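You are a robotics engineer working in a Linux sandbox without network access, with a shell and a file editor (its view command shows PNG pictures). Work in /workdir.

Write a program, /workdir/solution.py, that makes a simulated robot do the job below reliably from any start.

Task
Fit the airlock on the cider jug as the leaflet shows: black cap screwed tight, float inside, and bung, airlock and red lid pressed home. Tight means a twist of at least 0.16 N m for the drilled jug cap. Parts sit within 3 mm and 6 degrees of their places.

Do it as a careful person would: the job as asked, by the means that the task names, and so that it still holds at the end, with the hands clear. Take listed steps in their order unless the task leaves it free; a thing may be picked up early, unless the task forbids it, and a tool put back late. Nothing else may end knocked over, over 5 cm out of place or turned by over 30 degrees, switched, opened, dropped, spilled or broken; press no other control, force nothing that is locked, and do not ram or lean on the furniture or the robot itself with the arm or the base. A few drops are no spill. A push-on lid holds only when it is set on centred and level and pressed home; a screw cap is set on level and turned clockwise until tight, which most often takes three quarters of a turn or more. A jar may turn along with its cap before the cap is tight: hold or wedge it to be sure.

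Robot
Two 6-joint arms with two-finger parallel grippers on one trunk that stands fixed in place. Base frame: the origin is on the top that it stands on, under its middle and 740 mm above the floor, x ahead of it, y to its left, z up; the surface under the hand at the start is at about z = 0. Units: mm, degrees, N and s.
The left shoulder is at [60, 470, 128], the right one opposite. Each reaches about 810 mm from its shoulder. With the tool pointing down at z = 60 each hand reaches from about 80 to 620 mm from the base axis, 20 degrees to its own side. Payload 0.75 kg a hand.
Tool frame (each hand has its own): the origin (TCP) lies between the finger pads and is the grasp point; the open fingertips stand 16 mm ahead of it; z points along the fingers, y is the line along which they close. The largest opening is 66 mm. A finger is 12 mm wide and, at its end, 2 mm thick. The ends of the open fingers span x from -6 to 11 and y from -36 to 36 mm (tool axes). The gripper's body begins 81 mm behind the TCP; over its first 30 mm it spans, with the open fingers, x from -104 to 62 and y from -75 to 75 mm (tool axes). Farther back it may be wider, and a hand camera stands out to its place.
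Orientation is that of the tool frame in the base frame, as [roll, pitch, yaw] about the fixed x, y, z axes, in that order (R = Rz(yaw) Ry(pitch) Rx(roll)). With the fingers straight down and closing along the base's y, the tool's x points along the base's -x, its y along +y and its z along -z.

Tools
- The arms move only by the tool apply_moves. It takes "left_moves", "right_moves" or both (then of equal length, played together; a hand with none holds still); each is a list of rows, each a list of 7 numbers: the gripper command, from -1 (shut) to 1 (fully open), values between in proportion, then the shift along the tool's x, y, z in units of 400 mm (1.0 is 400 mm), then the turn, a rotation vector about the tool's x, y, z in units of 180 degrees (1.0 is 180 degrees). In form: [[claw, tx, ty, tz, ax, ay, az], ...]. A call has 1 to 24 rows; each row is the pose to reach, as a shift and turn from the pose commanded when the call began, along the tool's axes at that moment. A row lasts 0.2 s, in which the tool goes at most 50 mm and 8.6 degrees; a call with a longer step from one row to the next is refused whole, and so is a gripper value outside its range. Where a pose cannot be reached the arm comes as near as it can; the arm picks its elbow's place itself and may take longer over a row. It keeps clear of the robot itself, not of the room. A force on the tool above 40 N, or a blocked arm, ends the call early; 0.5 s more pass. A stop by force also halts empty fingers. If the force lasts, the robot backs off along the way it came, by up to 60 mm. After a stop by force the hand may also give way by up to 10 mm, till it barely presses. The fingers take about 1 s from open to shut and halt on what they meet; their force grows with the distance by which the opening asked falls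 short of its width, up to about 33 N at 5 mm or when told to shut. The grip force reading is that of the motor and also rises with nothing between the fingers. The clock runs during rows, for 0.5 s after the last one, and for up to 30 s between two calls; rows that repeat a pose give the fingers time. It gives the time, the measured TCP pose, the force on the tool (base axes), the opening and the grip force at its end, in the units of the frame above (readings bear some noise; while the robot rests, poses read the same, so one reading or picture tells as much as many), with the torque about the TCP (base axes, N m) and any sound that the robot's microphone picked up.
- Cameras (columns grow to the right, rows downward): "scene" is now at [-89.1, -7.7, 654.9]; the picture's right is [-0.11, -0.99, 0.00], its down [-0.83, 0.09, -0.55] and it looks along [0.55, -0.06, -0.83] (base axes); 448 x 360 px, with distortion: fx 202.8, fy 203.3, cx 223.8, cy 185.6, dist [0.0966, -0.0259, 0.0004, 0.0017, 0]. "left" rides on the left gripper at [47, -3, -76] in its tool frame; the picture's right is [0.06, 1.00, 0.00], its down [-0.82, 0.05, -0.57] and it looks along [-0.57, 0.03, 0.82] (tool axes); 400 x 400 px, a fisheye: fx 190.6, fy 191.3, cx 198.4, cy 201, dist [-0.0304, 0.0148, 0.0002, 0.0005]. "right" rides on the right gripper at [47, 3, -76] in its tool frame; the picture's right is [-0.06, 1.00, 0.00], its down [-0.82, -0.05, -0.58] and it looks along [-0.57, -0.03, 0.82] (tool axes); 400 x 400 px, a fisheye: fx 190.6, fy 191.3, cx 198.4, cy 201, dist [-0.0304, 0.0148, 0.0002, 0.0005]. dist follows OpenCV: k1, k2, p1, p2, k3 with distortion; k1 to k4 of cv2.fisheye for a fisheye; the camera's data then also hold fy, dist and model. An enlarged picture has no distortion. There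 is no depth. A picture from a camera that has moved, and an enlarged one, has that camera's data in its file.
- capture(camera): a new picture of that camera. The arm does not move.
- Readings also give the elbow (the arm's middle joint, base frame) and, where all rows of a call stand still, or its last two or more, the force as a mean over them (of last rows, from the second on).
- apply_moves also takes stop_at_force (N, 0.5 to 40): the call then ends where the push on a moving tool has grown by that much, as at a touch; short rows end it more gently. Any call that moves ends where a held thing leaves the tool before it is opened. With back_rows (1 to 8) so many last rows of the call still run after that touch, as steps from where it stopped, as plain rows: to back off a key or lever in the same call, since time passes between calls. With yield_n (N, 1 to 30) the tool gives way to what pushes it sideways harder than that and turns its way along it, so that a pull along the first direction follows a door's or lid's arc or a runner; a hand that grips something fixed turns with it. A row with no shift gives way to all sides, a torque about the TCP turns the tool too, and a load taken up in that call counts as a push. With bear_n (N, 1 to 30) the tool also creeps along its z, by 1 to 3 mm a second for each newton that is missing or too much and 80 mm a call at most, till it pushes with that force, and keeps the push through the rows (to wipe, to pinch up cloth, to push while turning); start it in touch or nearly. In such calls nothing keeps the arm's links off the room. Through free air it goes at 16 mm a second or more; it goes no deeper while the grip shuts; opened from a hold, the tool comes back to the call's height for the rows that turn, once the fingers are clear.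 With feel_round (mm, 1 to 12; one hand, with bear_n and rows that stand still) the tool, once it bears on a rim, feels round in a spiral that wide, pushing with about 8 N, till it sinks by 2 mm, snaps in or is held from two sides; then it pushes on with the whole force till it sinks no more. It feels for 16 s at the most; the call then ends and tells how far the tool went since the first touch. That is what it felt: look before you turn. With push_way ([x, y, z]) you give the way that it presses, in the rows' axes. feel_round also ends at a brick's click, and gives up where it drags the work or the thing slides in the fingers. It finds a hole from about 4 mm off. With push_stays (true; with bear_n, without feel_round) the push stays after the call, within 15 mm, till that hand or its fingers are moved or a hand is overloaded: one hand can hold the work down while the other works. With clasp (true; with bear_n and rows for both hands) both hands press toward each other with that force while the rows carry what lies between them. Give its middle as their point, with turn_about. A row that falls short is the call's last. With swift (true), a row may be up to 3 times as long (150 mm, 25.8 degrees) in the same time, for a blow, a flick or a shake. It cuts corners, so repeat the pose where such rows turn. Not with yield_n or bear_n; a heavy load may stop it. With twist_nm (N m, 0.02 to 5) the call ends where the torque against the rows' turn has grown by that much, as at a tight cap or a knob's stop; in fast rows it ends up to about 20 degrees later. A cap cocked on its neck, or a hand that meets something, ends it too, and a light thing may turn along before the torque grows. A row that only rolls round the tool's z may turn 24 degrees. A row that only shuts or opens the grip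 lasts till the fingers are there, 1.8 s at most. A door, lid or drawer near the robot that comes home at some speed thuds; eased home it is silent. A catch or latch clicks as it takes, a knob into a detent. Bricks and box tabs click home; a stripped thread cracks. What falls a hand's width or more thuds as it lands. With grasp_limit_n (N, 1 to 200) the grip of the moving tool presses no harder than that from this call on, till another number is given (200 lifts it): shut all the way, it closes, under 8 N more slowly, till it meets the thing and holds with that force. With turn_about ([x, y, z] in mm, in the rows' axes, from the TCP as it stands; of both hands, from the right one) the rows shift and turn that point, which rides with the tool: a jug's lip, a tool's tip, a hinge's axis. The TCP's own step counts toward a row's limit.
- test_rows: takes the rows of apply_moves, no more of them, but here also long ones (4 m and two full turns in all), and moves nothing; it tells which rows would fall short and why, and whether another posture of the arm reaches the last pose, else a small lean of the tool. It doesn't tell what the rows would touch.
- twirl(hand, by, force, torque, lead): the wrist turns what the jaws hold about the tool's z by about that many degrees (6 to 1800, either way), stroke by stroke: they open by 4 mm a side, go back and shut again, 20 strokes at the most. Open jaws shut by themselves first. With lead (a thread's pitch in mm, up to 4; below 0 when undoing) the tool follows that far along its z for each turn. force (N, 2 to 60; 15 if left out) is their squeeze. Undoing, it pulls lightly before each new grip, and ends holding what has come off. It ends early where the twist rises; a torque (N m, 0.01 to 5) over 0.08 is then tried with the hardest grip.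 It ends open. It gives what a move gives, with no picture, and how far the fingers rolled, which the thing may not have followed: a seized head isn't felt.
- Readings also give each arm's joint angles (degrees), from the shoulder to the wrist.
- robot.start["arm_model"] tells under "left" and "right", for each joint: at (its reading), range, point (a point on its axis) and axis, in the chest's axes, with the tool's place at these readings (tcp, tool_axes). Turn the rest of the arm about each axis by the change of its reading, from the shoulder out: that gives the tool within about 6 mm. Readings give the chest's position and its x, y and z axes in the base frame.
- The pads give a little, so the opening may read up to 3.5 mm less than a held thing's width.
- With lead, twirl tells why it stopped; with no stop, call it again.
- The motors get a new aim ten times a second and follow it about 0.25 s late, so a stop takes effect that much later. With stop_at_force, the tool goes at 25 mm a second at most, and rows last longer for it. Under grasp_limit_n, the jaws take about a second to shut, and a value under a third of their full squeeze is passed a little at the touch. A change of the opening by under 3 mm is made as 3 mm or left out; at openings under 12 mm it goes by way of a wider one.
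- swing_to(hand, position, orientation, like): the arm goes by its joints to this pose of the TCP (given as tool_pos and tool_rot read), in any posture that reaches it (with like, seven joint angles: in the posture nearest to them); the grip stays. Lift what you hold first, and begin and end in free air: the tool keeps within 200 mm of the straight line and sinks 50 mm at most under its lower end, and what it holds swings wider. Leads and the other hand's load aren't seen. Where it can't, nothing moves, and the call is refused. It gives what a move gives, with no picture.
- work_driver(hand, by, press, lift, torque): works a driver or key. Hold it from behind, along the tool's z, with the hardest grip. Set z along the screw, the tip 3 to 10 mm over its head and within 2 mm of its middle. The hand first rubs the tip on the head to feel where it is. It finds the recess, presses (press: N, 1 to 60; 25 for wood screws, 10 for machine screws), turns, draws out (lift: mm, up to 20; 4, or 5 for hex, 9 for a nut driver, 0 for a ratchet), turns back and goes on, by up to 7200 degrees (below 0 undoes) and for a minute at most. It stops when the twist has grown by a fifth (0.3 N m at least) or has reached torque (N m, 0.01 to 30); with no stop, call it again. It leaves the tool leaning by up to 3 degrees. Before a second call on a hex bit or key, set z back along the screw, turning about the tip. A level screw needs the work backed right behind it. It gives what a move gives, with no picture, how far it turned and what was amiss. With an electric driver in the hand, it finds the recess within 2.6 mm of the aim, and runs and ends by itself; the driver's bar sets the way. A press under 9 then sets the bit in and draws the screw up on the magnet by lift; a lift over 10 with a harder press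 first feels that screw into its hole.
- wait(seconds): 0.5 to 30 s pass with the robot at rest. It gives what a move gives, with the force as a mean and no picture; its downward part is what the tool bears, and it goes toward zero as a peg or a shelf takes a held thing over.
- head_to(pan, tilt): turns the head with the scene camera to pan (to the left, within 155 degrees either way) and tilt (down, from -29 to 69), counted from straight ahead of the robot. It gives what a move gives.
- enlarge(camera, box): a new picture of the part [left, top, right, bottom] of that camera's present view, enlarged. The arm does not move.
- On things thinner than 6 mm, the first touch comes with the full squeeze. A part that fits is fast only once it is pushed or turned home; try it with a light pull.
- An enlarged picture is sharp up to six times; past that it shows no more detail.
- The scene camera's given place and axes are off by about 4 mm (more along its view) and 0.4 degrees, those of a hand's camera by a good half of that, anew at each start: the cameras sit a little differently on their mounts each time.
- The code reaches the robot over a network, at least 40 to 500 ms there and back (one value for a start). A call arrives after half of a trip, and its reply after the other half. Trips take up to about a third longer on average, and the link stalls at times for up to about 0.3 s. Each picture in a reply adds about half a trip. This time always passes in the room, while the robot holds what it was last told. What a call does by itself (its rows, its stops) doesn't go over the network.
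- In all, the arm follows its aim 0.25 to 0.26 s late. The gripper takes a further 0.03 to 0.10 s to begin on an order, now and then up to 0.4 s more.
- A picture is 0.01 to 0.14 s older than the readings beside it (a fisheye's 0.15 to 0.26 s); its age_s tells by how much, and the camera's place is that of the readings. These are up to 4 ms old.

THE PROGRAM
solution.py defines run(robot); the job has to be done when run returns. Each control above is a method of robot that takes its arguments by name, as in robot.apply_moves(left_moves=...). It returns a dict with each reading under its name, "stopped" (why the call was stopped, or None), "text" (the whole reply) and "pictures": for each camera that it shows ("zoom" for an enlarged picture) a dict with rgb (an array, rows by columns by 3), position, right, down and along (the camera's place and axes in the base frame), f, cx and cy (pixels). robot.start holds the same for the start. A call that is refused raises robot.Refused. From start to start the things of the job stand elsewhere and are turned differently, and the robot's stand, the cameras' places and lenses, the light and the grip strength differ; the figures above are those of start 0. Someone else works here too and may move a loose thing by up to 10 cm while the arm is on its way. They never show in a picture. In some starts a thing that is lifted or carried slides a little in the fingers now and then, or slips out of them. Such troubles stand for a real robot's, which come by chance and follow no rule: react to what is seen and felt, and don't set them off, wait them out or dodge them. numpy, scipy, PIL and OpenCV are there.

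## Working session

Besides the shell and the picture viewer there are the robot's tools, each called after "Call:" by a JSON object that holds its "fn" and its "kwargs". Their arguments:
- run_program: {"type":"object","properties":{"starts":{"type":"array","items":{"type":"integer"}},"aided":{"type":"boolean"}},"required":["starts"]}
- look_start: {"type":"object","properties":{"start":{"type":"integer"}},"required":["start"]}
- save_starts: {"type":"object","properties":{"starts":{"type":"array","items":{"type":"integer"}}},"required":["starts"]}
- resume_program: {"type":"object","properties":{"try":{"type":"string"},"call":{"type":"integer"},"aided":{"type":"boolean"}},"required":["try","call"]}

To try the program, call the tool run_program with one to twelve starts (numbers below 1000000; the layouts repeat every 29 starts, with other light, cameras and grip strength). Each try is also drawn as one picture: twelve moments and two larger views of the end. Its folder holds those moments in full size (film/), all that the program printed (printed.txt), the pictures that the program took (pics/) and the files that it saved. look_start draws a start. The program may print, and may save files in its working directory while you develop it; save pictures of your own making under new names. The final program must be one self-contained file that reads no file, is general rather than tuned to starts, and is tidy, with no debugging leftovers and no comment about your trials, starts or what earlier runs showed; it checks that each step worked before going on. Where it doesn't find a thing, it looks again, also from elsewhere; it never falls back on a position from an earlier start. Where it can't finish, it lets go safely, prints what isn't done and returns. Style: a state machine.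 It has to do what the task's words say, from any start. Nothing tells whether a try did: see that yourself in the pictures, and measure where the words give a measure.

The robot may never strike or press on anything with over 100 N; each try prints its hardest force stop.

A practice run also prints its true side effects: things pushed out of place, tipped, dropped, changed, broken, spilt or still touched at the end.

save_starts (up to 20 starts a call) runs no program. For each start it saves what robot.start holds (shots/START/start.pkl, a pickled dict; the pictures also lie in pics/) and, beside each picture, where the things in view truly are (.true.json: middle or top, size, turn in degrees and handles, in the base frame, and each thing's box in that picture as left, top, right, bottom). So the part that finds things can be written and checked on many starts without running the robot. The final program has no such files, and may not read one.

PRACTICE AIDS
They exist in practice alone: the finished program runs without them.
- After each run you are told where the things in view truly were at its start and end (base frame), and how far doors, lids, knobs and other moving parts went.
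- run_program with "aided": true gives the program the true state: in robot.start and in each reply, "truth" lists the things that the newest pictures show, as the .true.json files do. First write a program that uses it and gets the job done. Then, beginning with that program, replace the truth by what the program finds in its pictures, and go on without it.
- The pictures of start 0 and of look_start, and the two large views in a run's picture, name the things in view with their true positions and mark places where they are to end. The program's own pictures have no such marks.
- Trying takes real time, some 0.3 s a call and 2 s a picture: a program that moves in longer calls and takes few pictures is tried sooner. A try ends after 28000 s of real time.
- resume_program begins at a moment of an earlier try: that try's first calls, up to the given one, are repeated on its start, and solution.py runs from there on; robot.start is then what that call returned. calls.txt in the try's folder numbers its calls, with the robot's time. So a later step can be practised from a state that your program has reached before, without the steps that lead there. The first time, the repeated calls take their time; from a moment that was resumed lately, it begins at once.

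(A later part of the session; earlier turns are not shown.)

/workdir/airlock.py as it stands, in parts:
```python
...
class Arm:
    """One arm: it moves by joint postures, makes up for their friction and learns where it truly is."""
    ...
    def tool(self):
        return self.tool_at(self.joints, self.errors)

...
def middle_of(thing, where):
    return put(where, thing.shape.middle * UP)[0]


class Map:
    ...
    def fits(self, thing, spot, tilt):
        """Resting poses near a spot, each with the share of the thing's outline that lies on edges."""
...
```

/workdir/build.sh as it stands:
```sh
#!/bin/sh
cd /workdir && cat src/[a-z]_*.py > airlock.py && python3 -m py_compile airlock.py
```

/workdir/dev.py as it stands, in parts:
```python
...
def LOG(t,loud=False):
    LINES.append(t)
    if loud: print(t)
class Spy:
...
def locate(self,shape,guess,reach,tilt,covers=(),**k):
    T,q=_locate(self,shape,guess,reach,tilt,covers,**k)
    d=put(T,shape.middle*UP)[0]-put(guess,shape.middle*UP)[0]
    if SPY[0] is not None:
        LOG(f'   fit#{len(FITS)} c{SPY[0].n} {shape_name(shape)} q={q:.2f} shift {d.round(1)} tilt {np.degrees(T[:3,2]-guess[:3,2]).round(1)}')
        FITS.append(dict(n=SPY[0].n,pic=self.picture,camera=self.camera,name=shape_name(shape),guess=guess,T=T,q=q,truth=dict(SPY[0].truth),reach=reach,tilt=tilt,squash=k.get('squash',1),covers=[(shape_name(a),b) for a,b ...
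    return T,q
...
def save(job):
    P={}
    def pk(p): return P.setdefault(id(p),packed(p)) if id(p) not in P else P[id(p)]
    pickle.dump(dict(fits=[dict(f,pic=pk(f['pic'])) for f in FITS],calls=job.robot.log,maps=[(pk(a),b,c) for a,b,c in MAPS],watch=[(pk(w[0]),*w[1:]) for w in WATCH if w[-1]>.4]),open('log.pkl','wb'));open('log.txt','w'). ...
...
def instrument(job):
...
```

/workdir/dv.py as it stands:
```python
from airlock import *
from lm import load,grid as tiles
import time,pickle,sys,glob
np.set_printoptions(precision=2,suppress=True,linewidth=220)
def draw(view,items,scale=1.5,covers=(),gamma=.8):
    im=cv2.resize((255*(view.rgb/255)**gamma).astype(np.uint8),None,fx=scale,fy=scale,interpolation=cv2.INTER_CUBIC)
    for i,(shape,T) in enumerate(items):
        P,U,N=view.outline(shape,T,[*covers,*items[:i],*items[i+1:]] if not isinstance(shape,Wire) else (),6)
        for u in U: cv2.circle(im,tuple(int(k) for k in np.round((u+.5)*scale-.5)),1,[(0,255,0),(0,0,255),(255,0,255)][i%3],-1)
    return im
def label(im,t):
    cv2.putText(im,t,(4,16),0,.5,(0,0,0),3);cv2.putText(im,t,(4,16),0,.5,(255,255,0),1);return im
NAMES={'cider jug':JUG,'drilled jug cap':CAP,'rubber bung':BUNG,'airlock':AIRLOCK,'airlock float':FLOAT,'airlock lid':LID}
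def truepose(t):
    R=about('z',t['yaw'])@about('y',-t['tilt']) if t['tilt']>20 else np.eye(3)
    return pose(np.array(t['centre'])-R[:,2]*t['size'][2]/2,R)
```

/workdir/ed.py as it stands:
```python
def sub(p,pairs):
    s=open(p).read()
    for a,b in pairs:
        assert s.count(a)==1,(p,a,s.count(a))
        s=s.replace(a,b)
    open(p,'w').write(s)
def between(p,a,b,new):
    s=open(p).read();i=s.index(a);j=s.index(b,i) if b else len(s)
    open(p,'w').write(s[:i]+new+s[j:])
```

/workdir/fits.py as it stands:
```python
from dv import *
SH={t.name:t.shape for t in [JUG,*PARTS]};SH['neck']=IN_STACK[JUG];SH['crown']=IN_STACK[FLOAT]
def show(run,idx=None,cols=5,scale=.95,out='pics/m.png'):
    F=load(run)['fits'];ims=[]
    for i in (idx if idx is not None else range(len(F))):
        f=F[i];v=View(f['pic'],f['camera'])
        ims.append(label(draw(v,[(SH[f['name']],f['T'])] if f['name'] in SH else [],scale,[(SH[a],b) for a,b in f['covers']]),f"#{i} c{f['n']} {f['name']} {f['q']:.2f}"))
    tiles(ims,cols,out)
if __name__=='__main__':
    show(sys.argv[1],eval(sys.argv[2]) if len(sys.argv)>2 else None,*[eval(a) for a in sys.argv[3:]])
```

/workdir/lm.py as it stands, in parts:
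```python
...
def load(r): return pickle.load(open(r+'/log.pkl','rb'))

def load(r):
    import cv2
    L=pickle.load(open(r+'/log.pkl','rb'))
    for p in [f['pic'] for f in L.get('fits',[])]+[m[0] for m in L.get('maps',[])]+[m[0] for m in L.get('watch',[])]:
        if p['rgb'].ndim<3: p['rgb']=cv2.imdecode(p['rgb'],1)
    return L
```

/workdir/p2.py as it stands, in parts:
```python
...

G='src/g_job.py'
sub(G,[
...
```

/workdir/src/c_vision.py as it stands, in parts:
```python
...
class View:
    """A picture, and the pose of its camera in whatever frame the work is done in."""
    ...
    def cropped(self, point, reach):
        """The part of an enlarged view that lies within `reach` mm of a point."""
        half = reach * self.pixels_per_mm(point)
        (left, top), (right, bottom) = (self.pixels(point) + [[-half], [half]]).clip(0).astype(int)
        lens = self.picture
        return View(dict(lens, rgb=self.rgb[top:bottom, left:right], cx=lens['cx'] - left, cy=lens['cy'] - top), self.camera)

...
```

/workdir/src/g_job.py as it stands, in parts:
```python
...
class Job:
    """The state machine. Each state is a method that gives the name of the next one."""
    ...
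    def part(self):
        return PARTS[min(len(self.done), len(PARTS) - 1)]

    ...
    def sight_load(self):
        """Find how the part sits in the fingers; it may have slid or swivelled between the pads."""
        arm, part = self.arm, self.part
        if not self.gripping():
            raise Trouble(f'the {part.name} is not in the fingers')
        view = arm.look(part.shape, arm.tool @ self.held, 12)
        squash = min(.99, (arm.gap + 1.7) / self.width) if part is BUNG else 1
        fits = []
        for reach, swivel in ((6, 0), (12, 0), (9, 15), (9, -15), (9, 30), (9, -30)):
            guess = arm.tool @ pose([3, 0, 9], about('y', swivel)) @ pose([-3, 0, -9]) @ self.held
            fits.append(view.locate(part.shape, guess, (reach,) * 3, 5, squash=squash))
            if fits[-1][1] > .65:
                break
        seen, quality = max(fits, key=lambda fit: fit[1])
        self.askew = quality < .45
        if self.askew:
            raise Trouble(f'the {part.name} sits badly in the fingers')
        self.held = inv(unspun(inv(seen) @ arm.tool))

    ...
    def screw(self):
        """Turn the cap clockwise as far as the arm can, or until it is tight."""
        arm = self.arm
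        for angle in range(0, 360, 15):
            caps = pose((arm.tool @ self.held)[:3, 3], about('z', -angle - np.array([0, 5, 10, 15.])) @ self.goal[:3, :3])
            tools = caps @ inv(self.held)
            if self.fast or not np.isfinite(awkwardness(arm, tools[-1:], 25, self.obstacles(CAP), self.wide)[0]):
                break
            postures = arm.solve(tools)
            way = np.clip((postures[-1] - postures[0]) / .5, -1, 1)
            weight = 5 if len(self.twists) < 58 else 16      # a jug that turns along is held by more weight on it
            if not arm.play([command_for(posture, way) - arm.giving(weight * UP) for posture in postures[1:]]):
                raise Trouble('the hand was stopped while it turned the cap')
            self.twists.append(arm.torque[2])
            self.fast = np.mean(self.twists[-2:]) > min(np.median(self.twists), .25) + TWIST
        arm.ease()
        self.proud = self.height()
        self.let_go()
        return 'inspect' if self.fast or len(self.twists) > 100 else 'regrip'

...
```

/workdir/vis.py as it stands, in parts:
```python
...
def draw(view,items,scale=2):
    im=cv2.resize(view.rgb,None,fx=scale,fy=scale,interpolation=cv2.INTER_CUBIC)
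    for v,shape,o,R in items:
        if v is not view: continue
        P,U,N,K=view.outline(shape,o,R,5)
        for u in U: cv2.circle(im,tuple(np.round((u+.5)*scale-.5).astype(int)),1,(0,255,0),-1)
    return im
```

```bash
cd /workdir && grep -H "fit#.* airlock" runs/021*/log.txt | awk '{print}' | sed 's/runs.021_//; s/.log.txt:  //' | awk -F'q=' '{split($2,a," "); if(a[1]<0.78) print}' ; cat > b2.py <<'E'
from fits import *
ims=[]
for r in sorted(glob.glob('runs/021*')):
    F=load(r)['fits'];seen=set()
    B=[(i,f) for i,f in enumerate(F) if f['name']=='airlock' and f['pic']['f']<275]
    best={}
    for i,f in B:
        if f['n'] not in best or f['q']>best[f['n']][1]['q']: best[f['n']]=(i,f)
    for i,f in list(best.values())[-3:]:
        v=View(f['pic'],f['camera'])
        ims.append(label(draw(v,[(AIRLOCK.shape,f['T'])],1.2),f"{r[-3:]} #{i} q{f['q']:.2f}"))
tiles(ims,3,'pics/m.png')
E
python3 b2.py
```

```text
start151 fit#27 c237 airlock q=0.66 shift [ 0.  -0.1  0.5] tilt [ 1.1  1.2 -0. ]
start151 fit#30 c245 airlock q=0.68 shift [-0.1 -0.3 -0.2] tilt [0.4 0.6 0. ]
start153 fit#26 c214 airlock q=0.76 shift [-0.3  0.9  0.4] tilt [ 0.4 -1.1 -0. ]
start153 fit#29 c224 airlock q=0.75 shift [ 0. -0. -0.] tilt [ 0.  -0.2  0. ]
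start153 fit#31 c244 airlock q=0.69 shift [-1.9 -1.2 -0.9] tilt [ 1.  -1.3 -0. ]
start155 fit#53 c306 airlock q=0.75 shift [ 0.4  0.5 -0.3] tilt [-1.2 -1.2 -0. ]
start155 fit#56 c313 airlock q=0.76 shift [-0.2 -0.2  0.5] tilt [ 1.   1.2 -0. ]
start158 fit#27 c247 airlock q=0.64 shift [ 2.7 -0.4 -0.7] tilt [ 0.8  0.4 -0. ]
start158 fit#28 c247 airlock q=0.64 shift [ 2.7 -0.4 -0.7] tilt [ 0.8  0.4 -0. ]
start158 fit#29 c247 airlock q=0.54 shift [ 3.  -0.6 -1.7] tilt [-9.2  4.1  1.8]
start158 fit#30 c247 airlock q=0.56 shift [0.  0.4 0.3] tilt [10.6 -4.1  1.8]
start158 fit#31 c247 airlock q=0.40 shift [ 8.7 -4.6 -5.3] tilt [-4.1 -2.8  1.4]
start158 fit#32 c247 airlock q=0.41 shift [-8.3  2.   4.5] tilt [ 0.6 -1.4  0.6]
start158 fit#35 c255 airlock q=0.65 shift [-0.3  0.1  0. ] tilt [-0.1  0.1 -0. ]
start158 fit#36 c255 airlock q=0.65 shift [-0.3  0.1  0. ] tilt [-0.1  0.1 -0. ]
start158 fit#37 c255 airlock q=0.52 shift [ 4.4 -2.4 -0.9] tilt [-5.3  0.7  1.1]
start158 fit#38 c255 airlock q=0.64 shift [-2.5  0.9 -0.6] tilt [13.5 -4.9  2. ]
start158 fit#39 c255 airlock q=0.43 shift [ 5.7 -2.6 -3.4] tilt [-8.2  3.   4.1]
start158 fit#40 c255 airlock q=0.45 shift [-2.  -1.1  4.5] tilt [3.  2.2 1. ]
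start158 fit#42 c279 airlock q=0.68 shift [ 0.  -0.2 -0.5] tilt [-0.  0. -0.]
```

View /workdir/pics/m.png

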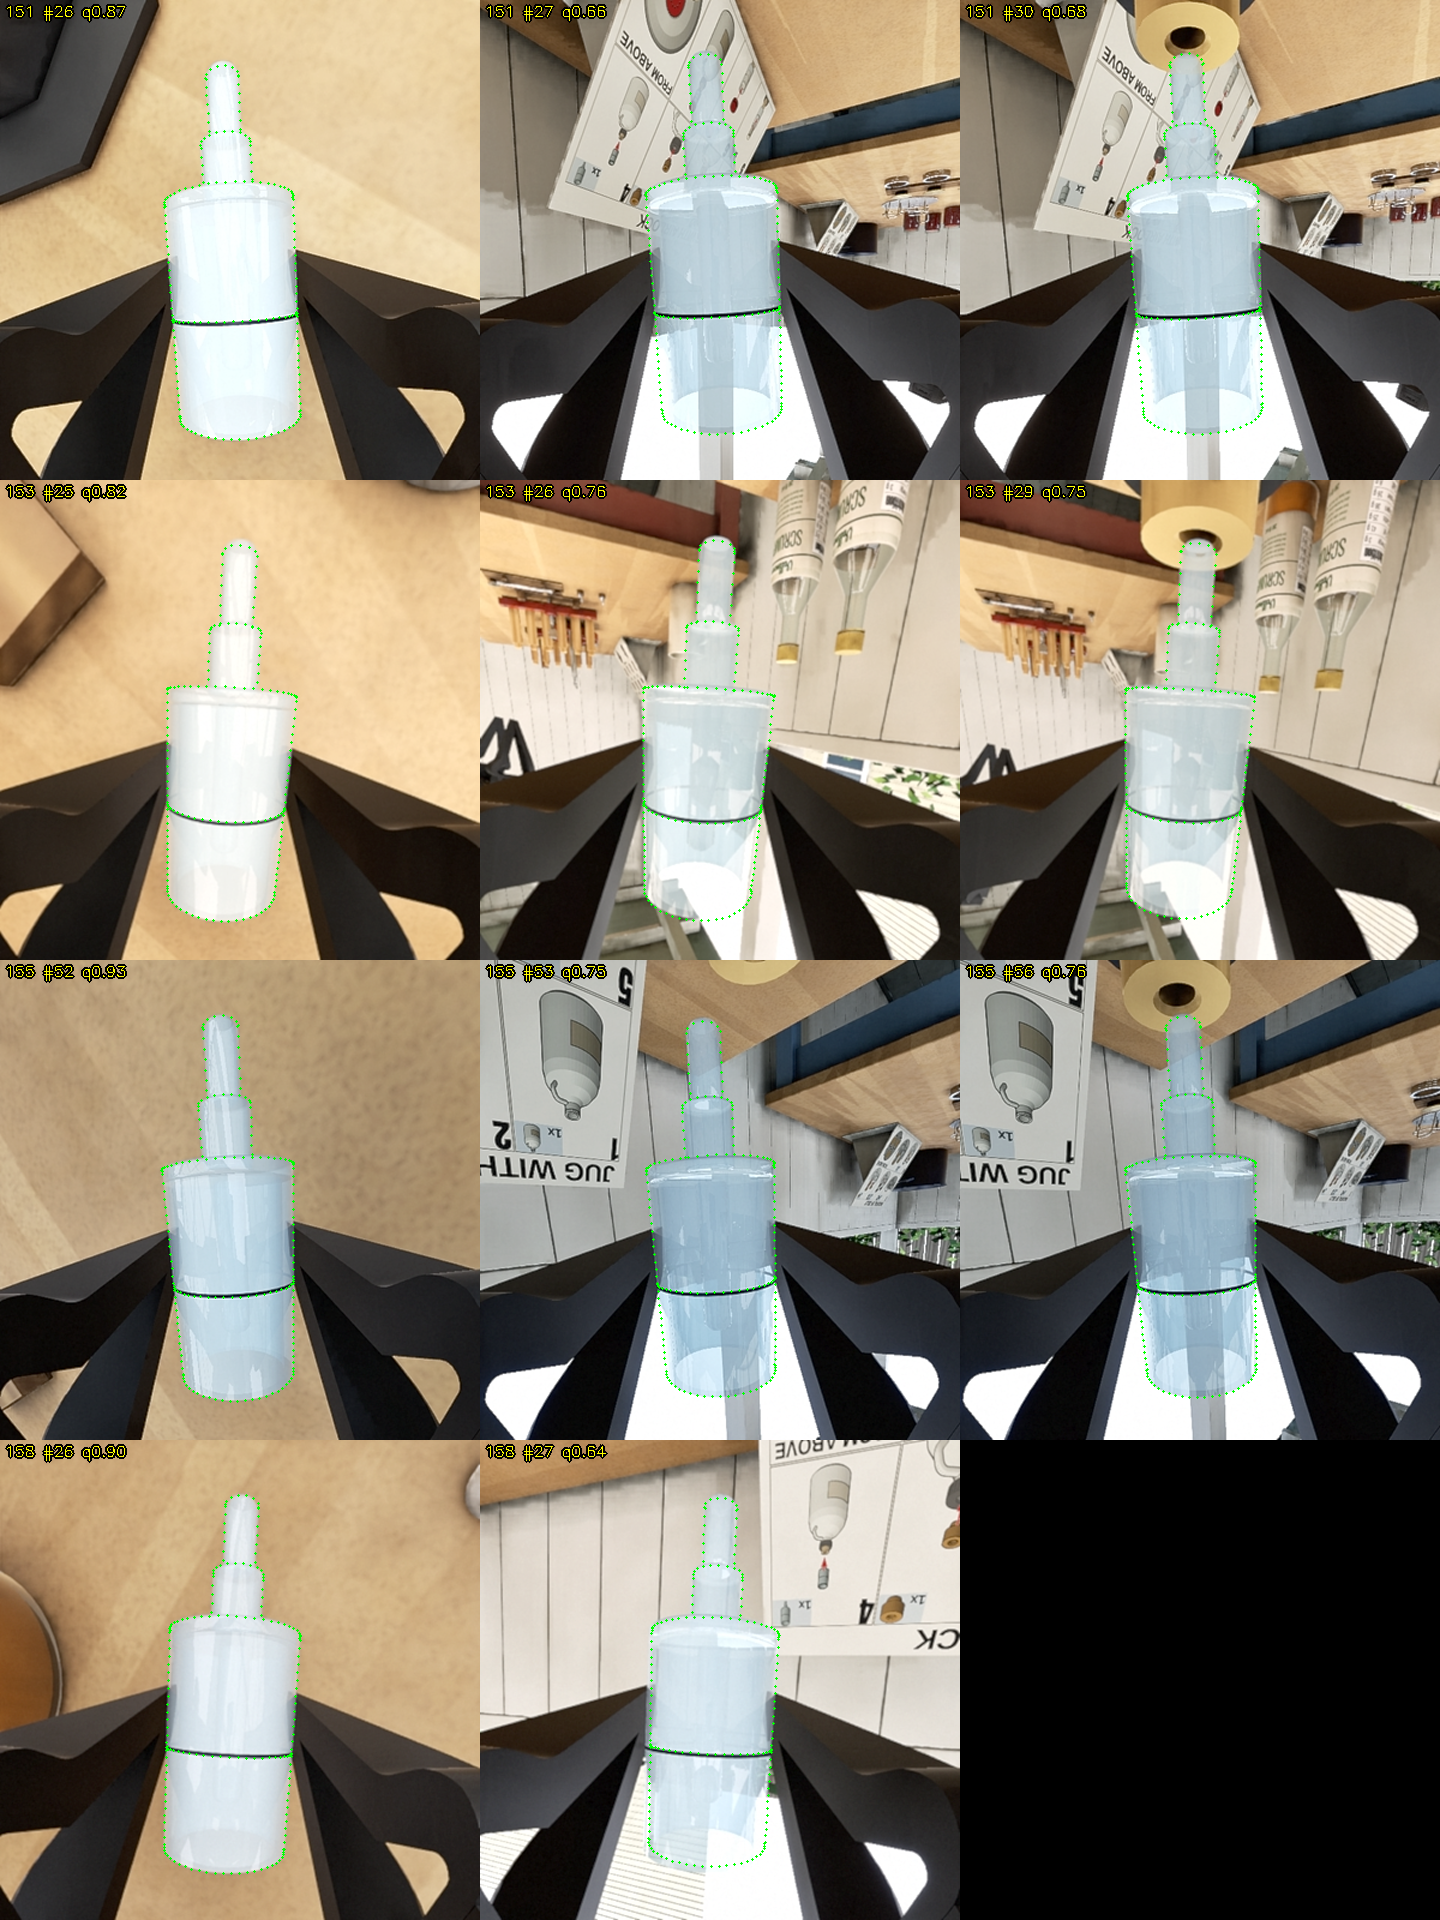

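```bash
cd /workdir && python3 - <<'E'
from ed import *
G='src/g_job.py'
sub(G,[("""            fits.append(view.locate(part.shape, guess, (reach,) * 3, 5, squash=squash))
            if fits[-1][1] > .65:
""","""            seen, quality = view.locate(part.shape, guess, (reach,) * 3, 5, squash=squash)
            fits.append((seen, quality - .1 * (swivel != 0)))
            if quality > .65:
"""),
("weight = 5 if len(self.twists) < 58 else 16      # a jug that turns along is held by more weight on it","weight = 5 if len(self.twists) < 24 else 15      # once the thread has caught, weight keeps the jug from turning")])
E
./build.sh; cat > exp_drop.py <<'E'
import sys; sys.path.insert(0,'/workdir')
from dev import *
def run(robot):
    job=Job(Spy(robot));SPY[0]=job.robot
    instrument(job)
    rnd=np.random.default_rng(int(abs(robot.start['left_tool_pos'][0])*10)+SEED)
    dropped=set();state=[None]
    _carry=Job.carry;_play=Arm.play
    def carry(s):
        state[0]='carry'
        try: return _carry(s)
        finally: state[0]=None
    def play(a,postures):
        if state[0]=='carry' and a is job.arm and job.part not in dropped and job.held is not None:
            dropped.add(job.part)
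            k=int(rnd.uniform(0,DEPTH)*len(postures))
            if k: _play(a,postures[:k])
            a.opening=job.wide;_play(a,[a.aim]);a.opening=0;_play(a,[a.aim])
            LOG(f'   DROPPED {job.part.name} from {a.tool[:3,3].round()}',True)
            postures=postures[k:]
        return _play(a,postures)
    Job.carry=carry;Arm.play=play
    try: job.run()
    finally: save(job)
SEED=0;DEPTH=.7
E
cp exp_drop.py solution.py
```

```text
(no output)
```

Call:
{"fn": "run_program", "kwargs": {"starts": [159,161,162,164,165,166], "aided": true}}

```text
start 159: the program ran to its end; ended at 812 s after 651 calls; force stops 0; side effects: none; picture: runs/022_start159/film.png
truly, at the start (base frame, mm): cider jug middle [369.0, 113.0, 116.0], turned 3.0 degrees; airlock float middle [234.0, -110.0, 18.0], turned 131.0 degrees; drilled jug cap middle [264.0, -45.0, 8.0], turned -157.0 degrees; rubber bung middle [265.0, 218.0, 13.0], turned -130.0 degrees; airlock middle [408.0, -47.0, 18.0], turned 67.0 degrees; airlock lid middle [415.0, -169.0, 7.0], turned 29.0 degrees; airlock block middle [250.0, -220.0, 13.0], turned -90.0 degrees; leaflet middle [605.0, 146.0, 133.0], turned -85.0 degrees
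truly, at the end (base frame, mm): cider jug middle [369.0, 113.0, 116.0], turned 2.0 degrees; airlock float middle [368.0, 111.0, 334.0], turned 69.0 degrees; drilled jug cap middle [369.0, 113.0, 227.0], turned 154.0 degrees; rubber bung middle [369.0, 113.0, 238.0], turned -63.0 degrees; airlock middle [369.0, 113.0, 282.0], turned -105.0 degrees; airlock lid middle [415.0, -169.0, 7.0], turned 29.0 degrees
   DROPPED black cap from [259. -38.  79.]
carry: the black cap is not in the fingers
   DROPPED bung from [262. 226.  87.]
carry: the bung is not in the fingers
   DROPPED airlock from [402. -60.  80.]
carry: the airlock is not in the fingers
   DROPPED float from [ 229. -100.   94.]
carry: the float is not in the fingers
inspect: the float is not where it was
inspect: the float is not where it was
inspect: the float is not where it was
inspect: the float is not where it was
inspect: the float is not where it was
inspect: the float is not where it was
inspect: the float is not where it was
inspect: the float is not where it was
Not fitted: float, red lid.

start 161: the program ran to its end; ended at 721 s after 532 calls; force stops 0; side effects: none; picture: runs/022_start161/film.png
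truly, at the start (base frame, mm): cider jug middle [321.0, 67.0, 116.0], turned 168.0 degrees; airlock float middle [232.0, -262.0, 18.0], turned 177.0 degrees; drilled jug cap middle [138.0, 290.0, 8.0], turned -71.0 degrees; rubber bung middle [292.0, 326.0, 13.0], turned 108.0 degrees; airlock middle [68.0, 144.0, 18.0], turned 4.0 degrees; airlock lid middle [202.0, -11.0, 7.0], turned -10.0 degrees; leaflet middle [482.0, 425.0, 133.0], turned -78.0 degrees; scrumpy bottle middle [570.0, -550.0, 125.0], turned -101.0 degrees; scrumpy bottle middle [590.0, -450.0, 125.0], turned -76.0 degrees
truly, at the end (base frame, mm): cider jug middle [320.0, 67.0, 116.0], turned 168.0 degrees; airlock float middle [320.0, 67.0, 334.0], turned 135.0 degrees; drilled jug cap middle [320.0, 67.0, 227.0], turned -2.0 degrees; rubber bung middle [320.0, 67.0, 238.0], turned 177.0 degrees; airlock middle [320.0, 67.0, 282.0], turned -84.0 degrees; airlock lid middle [202.0, -11.0, 7.0], turned -10.0 degrees; leaflet middle [482.0, 425.0, 133.0], turned -78.0 degrees; scrumpy bottle middle [570.0, -550.0, 125.0], turned -101.0 degrees
   DROPPED black cap from [134. 292.  82.]
carry: the black cap is not in the fingers
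   DROPPED bung from [287. 328.  88.]
carry: the bung is not in the fingers
   !! call 291 heard thud
   DROPPED airlock from [113. 180. 144.]
carry: the airlock is not in the fingers
   !! call 378 heard thud, thud
   DROPPED float from [ 232. -102.  314.]
carry: the float is not in the fingers
inspect: the float is not where it was
plan: no hand can bring the float to the jug
plan: no hand can bring the float to the jug
plan: no hand can bring the float to the jug
plan: no hand can bring the float to the jug
plan: no hand can bring the float to the jug
plan: no hand can bring the float to the jug
plan: no hand can bring the float to the jug
plan: no hand can bring the float to the jug
plan: no hand can bring the float to the jug
Not fitted: float, red lid.

start 162: the program ran to its end; ended at 1861 s after 1370 calls; force stops 0; side effects: al lid is still touched; picture: runs/022_start162/film.png
truly, at the start (base frame, mm): cider jug middle [369.0, 131.0, 116.0], turned 117.0 degrees; airlock float middle [227.0, -181.0, 18.0], turned -100.0 degrees; drilled jug cap middle [181.0, 173.0, 8.0], turned -69.0 degrees; rubber bung middle [352.0, 408.0, 13.0], turned 47.0 degrees; airlock middle [309.0, -172.0, 18.0], turned 78.0 degrees; airlock lid middle [390.0, -149.0, 7.0], turned -115.0 degrees; airlock block middle [250.0, -20.0, 13.0], turned -90.0 degrees
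truly, at the end (base frame, mm): cider jug middle [420.0, 137.0, 116.0], turned 114.0 degrees; airlock float middle [419.0, 135.0, 301.0], turned -79.0 degrees; drilled jug cap middle [420.0, 137.0, 227.0], turned -49.0 degrees; rubber bung middle [420.0, 137.0, 238.0], turned -163.0 degrees; airlock middle [420.0, 137.0, 282.0], turned 176.0 degrees; airlock lid middle [228.0, 567.0, 350.0], turned 132.0 degrees
   DROPPED black cap from [184. 180.  77.]
   MOVED c39 cider jug [369.0, 131.0, 116.0]->[420.0, 136.0, 116.0]
carry: the black cap is not in the fingers
   DROPPED bung from [359. 417.  95.]
carry: the bung is not in the fingers
   MOVED c237 rubber bung [309.0, 422.0, 67.0]->[307.0, 357.0, 69.0]
   !! call 351 heard thud
   DROPPED airlock from [ 308. -149.  126.]
carry: the airlock is not in the fingers
carry: the bung is not where it was
   !! call 462 heard thud
   DROPPED float from [ 266. -156.  152.]
carry: the float is not in the fingers
pick: the red lid is not in the fingers
   DROPPED red lid from [ 399. -136.   91.]
carry: the red lid is not in the fingers
set_on: the red lid does not go in
set_on: the red lid does not go in
set_on: the red lid does not go in
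set_on: the red lid does not go in
set_on: the red lid does not go in
   !! call 1284 stopped: stopped in row 1 (left hand): the held thing left the tool; the commanded pose is now the measured one
set_on: the hand was stopped
survey: the red lid is nowhere to be seen
survey: the red lid is nowhere to be seen
survey: the red lid is nowhere to be seen
Not fitted: red lid.

start 164: the program ran to its end; ended at 717 s after 666 calls; force stops 0; side effects: none; picture: runs/022_start164/film.png
truly, at the start (base frame, mm): cider jug middle [325.0, -22.0, 116.0], turned 15.0 degrees; airlock float middle [186.0, -153.0, 18.0], turned -146.0 degrees; drilled jug cap middle [149.0, 95.0, 8.0], turned 154.0 degrees; rubber bung middle [330.0, 281.0, 13.0], turned -140.0 degrees; airlock middle [91.0, -137.0, 18.0], turned -133.0 degrees; airlock lid middle [345.0, -231.0, 7.0], turned -61.0 degrees; airlock block middle [250.0, -220.0, 13.0], turned -90.0 degrees; leaflet middle [556.0, 165.0, 133.0], turned -89.0 degrees
truly, at the end (base frame, mm): cider jug middle [319.0, -22.0, 116.0], turned 2.0 degrees; airlock float middle [318.0, -22.0, 334.0], turned 173.0 degrees; drilled jug cap middle [319.0, -22.0, 227.0], turned 73.0 degrees; rubber bung middle [319.0, -22.0, 238.0], turned 127.0 degrees; airlock middle [319.0, -22.0, 282.0], turned -112.0 degrees; airlock lid middle [345.0, -231.0, 7.0], turned -61.0 degrees
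   DROPPED black cap from [151.  94.  80.]
carry: the black cap is not in the fingers
   DROPPED bung from [332. 279.  97.]
carry: the bung is not in the fingers
   DROPPED airlock from [ 101. -122.   75.]
carry: the airlock is not in the fingers
   DROPPED float from [ 184. -153.   98.]
carry: the float is not in the fingers
inspect: the float is not where it was
inspect: the float is not where it was
inspect: the float is not where it was
pick: the float is not where it was
plan: no hand can bring the float to the jug
Not fitted: float, red lid.

start 165: the program ran to its end; ended at 835 s after 711 calls; force stops 0; side effects: none; picture: runs/022_start165/film.png
truly, at the start (base frame, mm): cider jug middle [261.0, 58.0, 116.0], turned 6.0 degrees; airlock float middle [184.0, -352.0, 18.0], turned -57.0 degrees; drilled jug cap middle [70.0, 214.0, 8.0], turned 126.0 degrees; rubber bung middle [282.0, 196.0, 13.0], turned 11.0 degrees; airlock middle [105.0, 61.0, 18.0], turned 82.0 degrees; airlock lid middle [50.0, -103.0, 7.0], turned 172.0 degrees; leaflet middle [548.0, 186.0, 133.0], turned -83.0 degrees; scrumpy bottle middle [640.0, -500.0, 125.0], turned -76.0 degrees; scrumpy bottle middle [620.0, -600.0, 125.0], turned -101.0 degrees; airlock block middle [200.0, -170.0, 13.0], turned -90.0 degrees
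truly, at the end (base frame, mm): cider jug middle [211.0, -20.0, 116.0], turned 4.0 degrees; drilled jug cap middle [211.0, -20.0, 227.0], turned -72.0 degrees; rubber bung middle [211.0, -20.0, 238.0], turned 1.0 degrees; airlock middle [211.0, -20.0, 282.0], turned 82.0 degrees; airlock lid middle [211.0, -20.0, 326.0], turned -153.0 degrees
   MOVED c12 cider jug [261.0, 58.0, 116.0]->[227.0, 8.0, 116.0]
   MOVED c13 cider jug [227.0, 8.0, 116.0]->[208.0, -19.0, 116.0]
pick: the jug has been moved
   DROPPED black cap from [ 79. 211.  79.]
carry: the black cap is not in the fingers
   DROPPED bung from [286. 204.  84.]
carry: the bung is not in the fingers
   DROPPED airlock from [123.  53.  82.]
carry: the airlock is not in the fingers
   DROPPED float from [ 188. -346.   96.]
carry: the float is not in the fingers
   DROPPED red lid from [  58. -104.   75.]
carry: the red lid is not in the fingers
The airlock is fitted.

start 166: the program ran to its end; ended at 762 s after 728 calls; force stops 0; side effects: none; picture: runs/022_start166/film.png
truly, at the start (base frame, mm): cider jug middle [386.0, 78.0, 116.0], turned 16.0 degrees; airlock float middle [356.0, -54.0, 18.0], turned 4.0 degrees; drilled jug cap middle [192.0, 76.0, 8.0], turned -146.0 degrees; rubber bung middle [193.0, 220.0, 13.0], turned 93.0 degrees; airlock middle [277.0, -109.0, 18.0], turned -99.0 degrees; airlock lid middle [348.0, -181.0, 7.0], turned 74.0 degrees; airlock block middle [250.0, -220.0, 13.0], turned -90.0 degrees; leaflet middle [630.0, 162.0, 133.0], turned -93.0 degrees
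truly, at the end (base frame, mm): cider jug middle [386.0, 79.0, 116.0], turned 11.0 degrees; airlock float middle [384.0, 80.0, 334.0], turned 68.0 degrees; drilled jug cap middle [386.0, 79.0, 227.0], turned -117.0 degrees; rubber bung middle [386.0, 79.0, 238.0], turned -69.0 degrees; airlock middle [386.0, 79.0, 282.0], turned 10.0 degrees; airlock lid middle [348.0, -181.0, 7.0], turned 74.0 degrees
   DROPPED black cap from [191.  84.  77.]
carry: the black cap is not in the fingers
   DROPPED bung from [195. 220.  78.]
carry: the bung is not in the fingers
   !! call 364 heard thud, thud
inspect: the bung is not where it was
   DROPPED airlock from [288. -86.  82.]
carry: the airlock is not in the fingers
   DROPPED float from [356. -49. 100.]
carry: the float is not in the fingers
inspect: the float is not where it was
plan: no hand can bring the float to the jug
plan: no hand can bring the float to the jug
plan: no hand can bring the float to the jug
plan: no hand can bring the float to the jug
plan: no hand can bring the float to the jug
plan: no hand can bring the float to the jug
plan: no hand can bring the float to the jug
plan: no hand can bring the float to the jug
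Not fitted: float, red lid.
```

```bash
cd /workdir; ls -la runs/022*/log.pkl; for s in 159 161 164 166 162 165; do echo "=== $s"; sed -n '/DROPPED float/,$p' runs/022_start$s/log.txt | grep -E "float|TROUBLE|crown|^> (pick|put|let)" | cut -c1-125 | head -24; done
```

```text
-rw-r--r-- 1 agent agent 33357239 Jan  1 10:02 runs/022_start159/log.pkl
-rw-r--r-- 1 agent agent 31137710 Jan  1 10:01 runs/022_start161/log.pkl
-rw-r--r-- 1 agent agent 74051342 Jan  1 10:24 runs/022_start162/log.pkl
-rw-r--r-- 1 agent agent 29174945 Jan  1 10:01 runs/022_start164/log.pkl
-rw-r--r-- 1 agent agent 32272080 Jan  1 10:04 runs/022_start165/log.pkl
-rw-r--r-- 1 agent agent 37359433 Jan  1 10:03 runs/022_start166/log.pkl
=== 159
   DROPPED float from [ 229. -100.   94.]
   TROUBLE carry c440: Trouble('the float is not in the fingers')
   map#4 float @0 (array([205., -89.,  18.]), array([0., 0., 1.]))
> pick      loat l c451 t531 gap 44.3 F [3.3 1.  5.5] q [ 29. -35.  95.  -0. 105.   0.]
   fit#63 c471 float q=0.32 shift [-10.2  -8.3 -19.9] tilt [ 0.8 -0.3 -0. ]
   fit#64 c471 float q=0.96 shift [ 0.8 -0.8  1.6] tilt [-10.  -13.5   0.9]
   fit#65 c471 float q=0.96 shift [ 0.8 -0.8  1.6] tilt [10.  13.5 -0.9]
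   fit#66 c471 float q=0.96 shift [ 0.8 -0.8  1.6] tilt [ -4.7 -11.9  -1. ]
   fit#67 c471 float q=0.96 shift [ 0.8 -0.8  1.6] tilt [ 4.7 11.9  1. ]
   fit#68 c471 float q=0.96 shift [ 0.8 -0.8  1.6] tilt [ 1.   1.8 -0.9]
   fit#69 c471 float q=0.96 shift [ 0.8 -0.8  1.5] tilt [-1.  -1.8  0.9]
> pick      loat l c471 t550 gap 44.3 F [-3.1  8.3  0.8] q [-66.  27.  84. -42.  42.  65.]
   fit#70 c482 float q=0.95 shift [-1.6  1.4 -1.3] tilt [0.1 0.1 0.4]
   fit#71 c482 float q=0.97 shift [-1.9  1.7  0.7] tilt [ 5.  12.4  2.8]
   fit#72 c482 float q=0.97 shift [-1.9  1.7  0.7] tilt [ -5.  -12.4  -2.8]
   fit#73 c482 float q=0.60 shift [-6.8  4.5  2.6] tilt [ 2.7 -1.4 -0.1]
   fit#74 c482 float q=0.62 shift [-7.1  4.6 -3.4] tilt [-2.7  1.4  0.1]
   fit#75 c482 float q=0.98 shift [-1.9  1.7  0.7] tilt [-0.6 -1.3  2.7]
   fit#76 c482 float q=0.98 shift [-1.9  1.7  0.7] tilt [ 0.6  1.3 -2.7]
> pick      loat r c482 t560 gap 55.8 F [ 3.7 -0.9  4.6] q [-30. -35.  95.   0. 105.  -0.]
   fit#77 c505 float q=0.81 shift [ 2.6 -2.5 -2.8] tilt [-0.7 -1.3  0.2]
   fit#78 c505 float q=0.76 shift [ 2.  -2.   0.3] tilt [ 6.4 14.5  5.8]
   fit#79 c505 float q=0.76 shift [ 2.  -2.   0.3] tilt [ -6.4 -14.4  -5.9]
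   fit#80 c505 float q=0.81 shift [ 2.8 -2.4 -2.3] tilt [ 8.2 10.4  0.8]
=== 161
   DROPPED float from [ 232. -102.  314.]
   TROUBLE carry c380: Trouble('the float is not in the fingers')
   map#4 float @0 None
   map#4 float @90 (array([ 453., -124.,   12.]), array([0.7, 0.7, 0. ]))
> pick      loat r c391 t516 gap 44.2 F [3.7 0.4 5.1] q [-30. -35.  95.  -0. 105.   1.]
   fit#60 c395 float q=0.84 shift [-0.4  6.6  3.8] tilt [ 0.6 -0.6  0.5]
   fit#61 c395 float q=0.81 shift [0.1 6.7 6.2] tilt [  8.8 -11.2   5.5]
   fit#62 c395 float q=0.80 shift [0.1 6.7 6.2] tilt [-8.8 11.2 -5.5]
   fit#63 c395 float q=0.48 shift [0.6 7.3 2.1] tilt [ 1.8 -2.7  0.1]
   fit#64 c395 float q=0.49 shift [0.6 7.4 2.2] tilt [-2.2  2.2 -0.1]
   fit#65 c395 float q=0.85 shift [-0.4  6.6  3.9] tilt [ 0.6 -0.7  0.5]
   fit#66 c395 float q=0.85 shift [-0.4  6.6  3.9] tilt [-0.6  0.7 -0.5]
   fit#67 c397 float q=0.72 shift [-0.2 -0.5 -0.5] tilt [ 0.1 -0.1 -0.2]
   fit#68 c404 float q=0.75 shift [ 0.1 -1.  -0.8] tilt [ 0.2 -0.3 -2.8]
   fit#69 c411 float q=0.84 shift [ 0.8 -0.2  0.2] tilt [ 0.2 -0.3 -0. ]
   fit#72 c421 float q=0.72 shift [-0.2  0.1 -0.1] tilt [-0.4  0.1  0. ]
> let_in    loat r c434 t571 gap 23.2 F [1.8 5.6 7.1] q [ 82.  31.  62. -90.  77.  96.] off [ 0.5  0.5 32.1]
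   fit#75 c439 crown q=0.28 shift [-1.4  0.6 -1.2] tilt [ 0.1 -0.1 -0. ]
   TROUBLE inspect c439: Trouble('the float is not where it was')
   map#5 float @0 None
   map#5 float @90 (array([438., 223.,  12.]), array([-0.3,  1. ,  0. ]))
   TROUBLE plan c449: Trouble('no hand can bring the float to the jug')
   map#6 float @90 (array([438., 223.,  12.]), array([-0.3,  1. ,  0. ]))
   TROUBLE plan c459: Trouble('no hand can bring the float to the jug')
=== 164
   DROPPED float from [ 184. -153.   98.]
   TROUBLE carry c427: Trouble('the float is not in the fingers')
   map#4 float @0 (array([ 186., -152.,   18.]), array([0., 0., 1.]))
> pick      loat r c438 t478 gap 44.2 F [ 4.5 -0.2  4.5] q [-30. -34.  95.  -0. 105.   0.]
   fit#63 c448 float q=0.88 shift [-1.7 -0.1  0.3] tilt [-0.5  0.1 -0. ]
   fit#64 c448 float q=0.56 shift [3.2 1.2 3.2] tilt [ -1.3  -0.8 -13. ]
   fit#65 c448 float q=0.56 shift [3.2 1.2 3.2] tilt [ 1.3  0.8 13. ]
   fit#66 c448 float q=0.50 shift [ 6.1 -0.4 -1.2] tilt [-0.3 -1.1 -5.9]
   fit#67 c448 float q=0.50 shift [ 6.2 -0.4 -1.3] tilt [0.3 1.  5.8]
   fit#68 c448 float q=0.96 shift [-2.7 -0.2  1.7] tilt [3.9 0.2 0.1]
   fit#69 c448 float q=0.95 shift [-2.7 -0.2  1.7] tilt [-3.9 -0.2 -0.1]
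> pick      loat r c448 t488 gap 44.2 F [0.6 2.  4. ] q [ 89.  -2. 128. -47.  59. 109.]
   fit#70 c453 float q=0.86 shift [ 2.  -1.5 -0.9] tilt [ 0.6 -0.4  0. ]
   fit#71 c453 float q=0.50 shift [ 2.6 -1.4  7.8] tilt [-1.3  8.5 -6.2]
   fit#72 c453 float q=0.50 shift [ 2.6 -1.4  7.8] tilt [ 1.3 -8.5  6.2]
   fit#73 c453 float q=0.50 shift [17.4  0.1  3. ] tilt [ 0.6 -6.2  5.7]
   fit#74 c453 float q=0.51 shift [17.3  0.1  3. ] tilt [-0.6  6.2 -5.6]
   fit#75 c453 float q=0.88 shift [ 2.2 -1.5  0.2] tilt [-0.9  0.5 -0. ]
   fit#76 c453 float q=0.89 shift [ 2.2 -1.5  0.2] tilt [ 0.9 -0.5  0. ]
   fit#77 c455 float q=0.85 shift [ 2.5  0.7 -1. ] tilt [ 1.3 -0.   0. ]
   fit#78 c459 float q=0.84 shift [ 2.1  0.3 -0.1] tilt [-0.6 -0.4  0. ]
> put_down  loat r c459 t500 gap 22.4 F [-0.5 -0.6 -5.5] q [ 94.   8. 127. -54.  68. 129.] off [-128.9 -135.4 -196.1]
   fit#79 c480 float q=0.84 shift [ 0.7 -0.5  2.2] tilt [ 0.1  0.2 -0.4]
   map#5 float @90 (array([ 441., -206.,   12.]), array([-0.9,  0.5,  0. ]))
=== 166
   DROPPED float from [356. -49. 100.]
   TROUBLE carry c566: Trouble('the float is not in the fingers')
   map#5 float @0 (array([381., -45.,  18.]), array([0., 0., 1.]))
> pick      loat l c577 t605 gap 44.0 F [ 4.8 -0.8  4.7] q [ 30. -34.  95.   0. 105.   0.]
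   fit#100 c587 float q=0.45 shift [ 0.9 -3.9  1.3] tilt [ 0.   0.6 -0. ]
   fit#101 c587 float q=0.50 shift [11.5 -2.5 -9.2] tilt [-2.6 -1.   0.1]
   fit#102 c587 float q=0.50 shift [11.2 -2.6 -8.8] tilt [ 2.7  1.1 -0.1]
   fit#103 c587 float q=0.80 shift [10.6 -2.9 -2.2] tilt [ 1.1 -6.6  5.5]
   fit#104 c587 float q=0.80 shift [10.6 -2.9 -2.2] tilt [-1.1  6.6 -5.4]
   fit#105 c587 float q=0.95 shift [ 9.5 -3.  -0.5] tilt [-0.6  8.   0.6]
   fit#106 c587 float q=0.95 shift [ 9.5 -3.  -0.5] tilt [ 0.6 -8.  -0.6]
> pick      loat r c587 t616 gap 55.9 F [ 3.6 -1.   6. ] q [-29. -34.  95.   0. 105.   0.]
   fit#107 c602 float q=0.90 shift [-0.8  0.5 -1.2] tilt [-0.  0. -0.]
   fit#108 c602 float q=0.40 shift [-0.5  1.2 12. ] tilt [11.2 -0.8  1.1]
   fit#109 c602 float q=0.37 shift [-3.2  0.8 10.5] tilt [-1.5  2.3 -0.1]
   fit#110 c602 float q=0.93 shift [-0.8  0.5 -1.7] tilt [-1.3  6.5 -0.1]
   fit#111 c602 float q=0.93 shift [-0.8  0.5 -1.7] tilt [ 1.3 -6.5  0.1]
   fit#112 c602 float q=0.86 shift [-0.8  0.4 -1.8] tilt [ 0.5 -7.8  0.1]
   fit#113 c602 float q=0.86 shift [-0.8  0.4 -1.8] tilt [-0.5  7.8 -0.1]
   fit#114 c604 float q=0.79 shift [ 0.  -2.1 -0.5] tilt [-0.1  0.5 -0.1]
   fit#115 c611 float q=0.70 shift [0.7 0.4 0.1] tilt [-0.   0.3 -0.4]
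   fit#116 c616 float q=0.78 shift [ 0.5  0.3 -0. ] tilt [-0.1  0.2 -0. ]
   fit#119 c625 float q=0.78 shift [0.  0.  0.1] tilt [-0.2 -0.4 -0. ]
> let_in    loat r c640 t671 gap 22.6 F [ -9.1 -10.   -2.7] q [ 54.  20.  65.  32.  33. -31.] off [-0.7  1.7 32.5]
=== 162
   DROPPED float from [ 266. -156.  152.]
   TROUBLE carry c464: Trouble('the float is not in the fingers')
   map#6 float @0 (array([ 257., -153.,   18.]), array([0., 0., 1.]))
> pick      loat l c475 t712 gap 43.9 F [ 4.6 -0.4  5.8] q [ 31. -35.  94.  -0. 107.   1.]
   fit#96 c481 float q=0.97 shift [ 0.8 -0.2 -1.2] tilt [-0.4  0.8 -0. ]
   fit#97 c481 float q=0.50 shift [ 4.5 -6.  -2. ] tilt [ 2.9  2.5 -8.2]
   fit#98 c481 float q=0.49 shift [ 4.5 -6.  -2. ] tilt [-2.9 -2.5  8.3]
   fit#99 c481 float q=0.43 shift [ 6.7 -5.1 -3.7] tilt [2.8 3.1 1.3]
   fit#100 c481 float q=0.44 shift [ 6.8 -5.2 -3.7] tilt [-2.8 -3.1 -1.3]
   fit#101 c481 float q=0.97 shift [0.1 0.5 0. ] tilt [ 1.8 -2.2  0.1]
   fit#102 c481 float q=0.97 shift [ 0.8 -0.2 -1.1] tilt [-0.5  0.9 -0. ]
   fit#103 c483 float q=0.83 shift [ 0.1  0.8 -0.4] tilt [-0.6  0.7 -0. ]
   fit#104 c490 float q=0.80 shift [-1.   0.8 -0.7] tilt [-3.5  5.  -0.3]
   fit#105 c492 float q=0.77 shift [-0.7  0.7  0.4] tilt [ 0.4 -0.5 -0. ]
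   fit#108 c503 float q=0.77 shift [ 0.9 -0.6 -0.5] tilt [-1.5 -0.9 -0. ]
   fit#111 c519 float q=0.76 shift [ 0.6 -0.8 -0. ] tilt [ 6.4 -3.8 -0.5]
   fit#114 c536 float q=0.73 shift [-1.   0.9  0. ] tilt [-5.2  5.1 -0.4]
> let_in    loat l c546 t810 gap 23.0 F [ 6.8 -8.3  6. ] q [-44.   9.  58.   4.  79.  -5.] off [ 0.1  1.1 42.3]
   fit#117 c551 crown q=0.77 shift [-3.8 -0.2  2.9] tilt [-2.   1.6 -0.1]
> pick       lid l c551 t814 gap 44.3 F [-1.5  3.8 -3.1] q [-44.  12.  46.   4.  88.  -5.]
   TROUBLE pick c567: Trouble('the red lid is not in the fingers')
> pick       lid l c580 t852 gap 62.3 F [ 0.  -0.5 -4.8] q [ 31. -35.  94.  -0. 107.   0.]
   TROUBLE carry c611: Trouble('the red lid is not in the fingers')
> pick       lid l c622 t908 gap 62.3 F [4.  0.5 5.3] q [ 32. -35.  94.  -0. 106.   1.]
=== 165
   DROPPED float from [ 188. -346.   96.]
   TROUBLE carry c572: Trouble('the float is not in the fingers')
   map#5 float @0 (array([ 196., -348.,   18.]), array([0., 0., 1.]))
> pick      loat r c583 t684 gap 44.0 F [ 3.9 -1.7  5.8] q [-29. -35.  95.  -0. 105.   0.]
   fit#89 c585 float q=0.95 shift [-4.6  1.6  1. ] tilt [-1.1  2.4 -0.1]
   fit#90 c585 float q=0.51 shift [-3.9 -4.4  2.2] tilt [-7.  -0.7  5.3]
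   fit#91 c585 float q=0.50 shift [-3.9 -4.4  2.2] tilt [ 7.   0.7 -5.3]
   fit#92 c585 float q=0.51 shift [-3.7 -5.4  1.1] tilt [7.5 1.3 4.6]
   fit#93 c585 float q=0.50 shift [-3.7 -5.3  1.2] tilt [-7.5 -1.3 -4.5]
   fit#94 c585 float q=0.96 shift [-4.8  2.3  1.9] tilt [-1.4  4.2 -0.2]
   fit#95 c585 float q=0.96 shift [-4.4  0.8  0.3] tilt [ 0.7 -1.1  0. ]
   fit#96 c587 float q=0.82 shift [-0.5 -0.5 -1.8] tilt [-0.5  0.8 -0. ]
   fit#97 c594 float q=0.79 shift [ 1.1 -1.7 -0.3] tilt [-0.4 -1.4 -0. ]
   fit#98 c608 float q=0.74 shift [-0.3  0.1  0. ] tilt [-0.6  0.4 -0. ]
   fit#101 c617 float q=0.74 shift [-0.2 -0.7 -0.3] tilt [-1.9 -7.5 -0.6]
> let_in    loat r c634 t740 gap 23.2 F [ 2.9 11.2  7.4] q [72.  4. 67. -2. 77. -1.] off [ 0.6 -0.3 22.8]
   fit#104 c639 crown q=0.76 shift [-2.5 -2.2  1.4] tilt [-0.9 -2.6 -0.1]
> pick       lid r c639 t743 gap 44.2 F [ -3.  -10.3 -11.1] q [72.  9. 51. -2. 89. -1.]
   TROUBLE carry c655: Trouble('the red lid is not in the fingers')
> pick       lid r c666 t778 gap 62.3 F [ 4.  -0.6  6.1] q [-30. -34.  95.   0. 105.   0.]
```

```bash
cd /workdir && cat > b3.py <<'E'
from fits import *
ims=[]
for r in sorted(glob.glob('runs/022*')):
    F=load(r)['fits'];best={}
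    for i,f in enumerate(F):
        if f['name']==sys.argv[1] and f['T'][2,3]<45 and f['q']>.6 and f['reach'][0]in(28,8):
            if f['n'] not in best or f['q']>best[f['n']][1]['q']: best[f['n']]=(i,f)
    for i,f in list(best.values())[2:8]:
        v=View(f['pic'],f['camera']);t=f['truth'].get(sys.argv[2])
        if f['reach'][0]==28: v=v.cropped(middle_of(FLOAT,f['T']),30)
        im=cv2.resize(v.rgb,(300,300),interpolation=cv2.INTER_CUBIC)
        ims.append(label(im,f"{r[-3:]} #{i} R{f['reach'][0]} tilt {t['tilt']} yaw {t['yaw']}"))
tiles(ims,6,'pics/m.png')
E
python3 b3.py float "airlock float"
```

```text
(no output)
```

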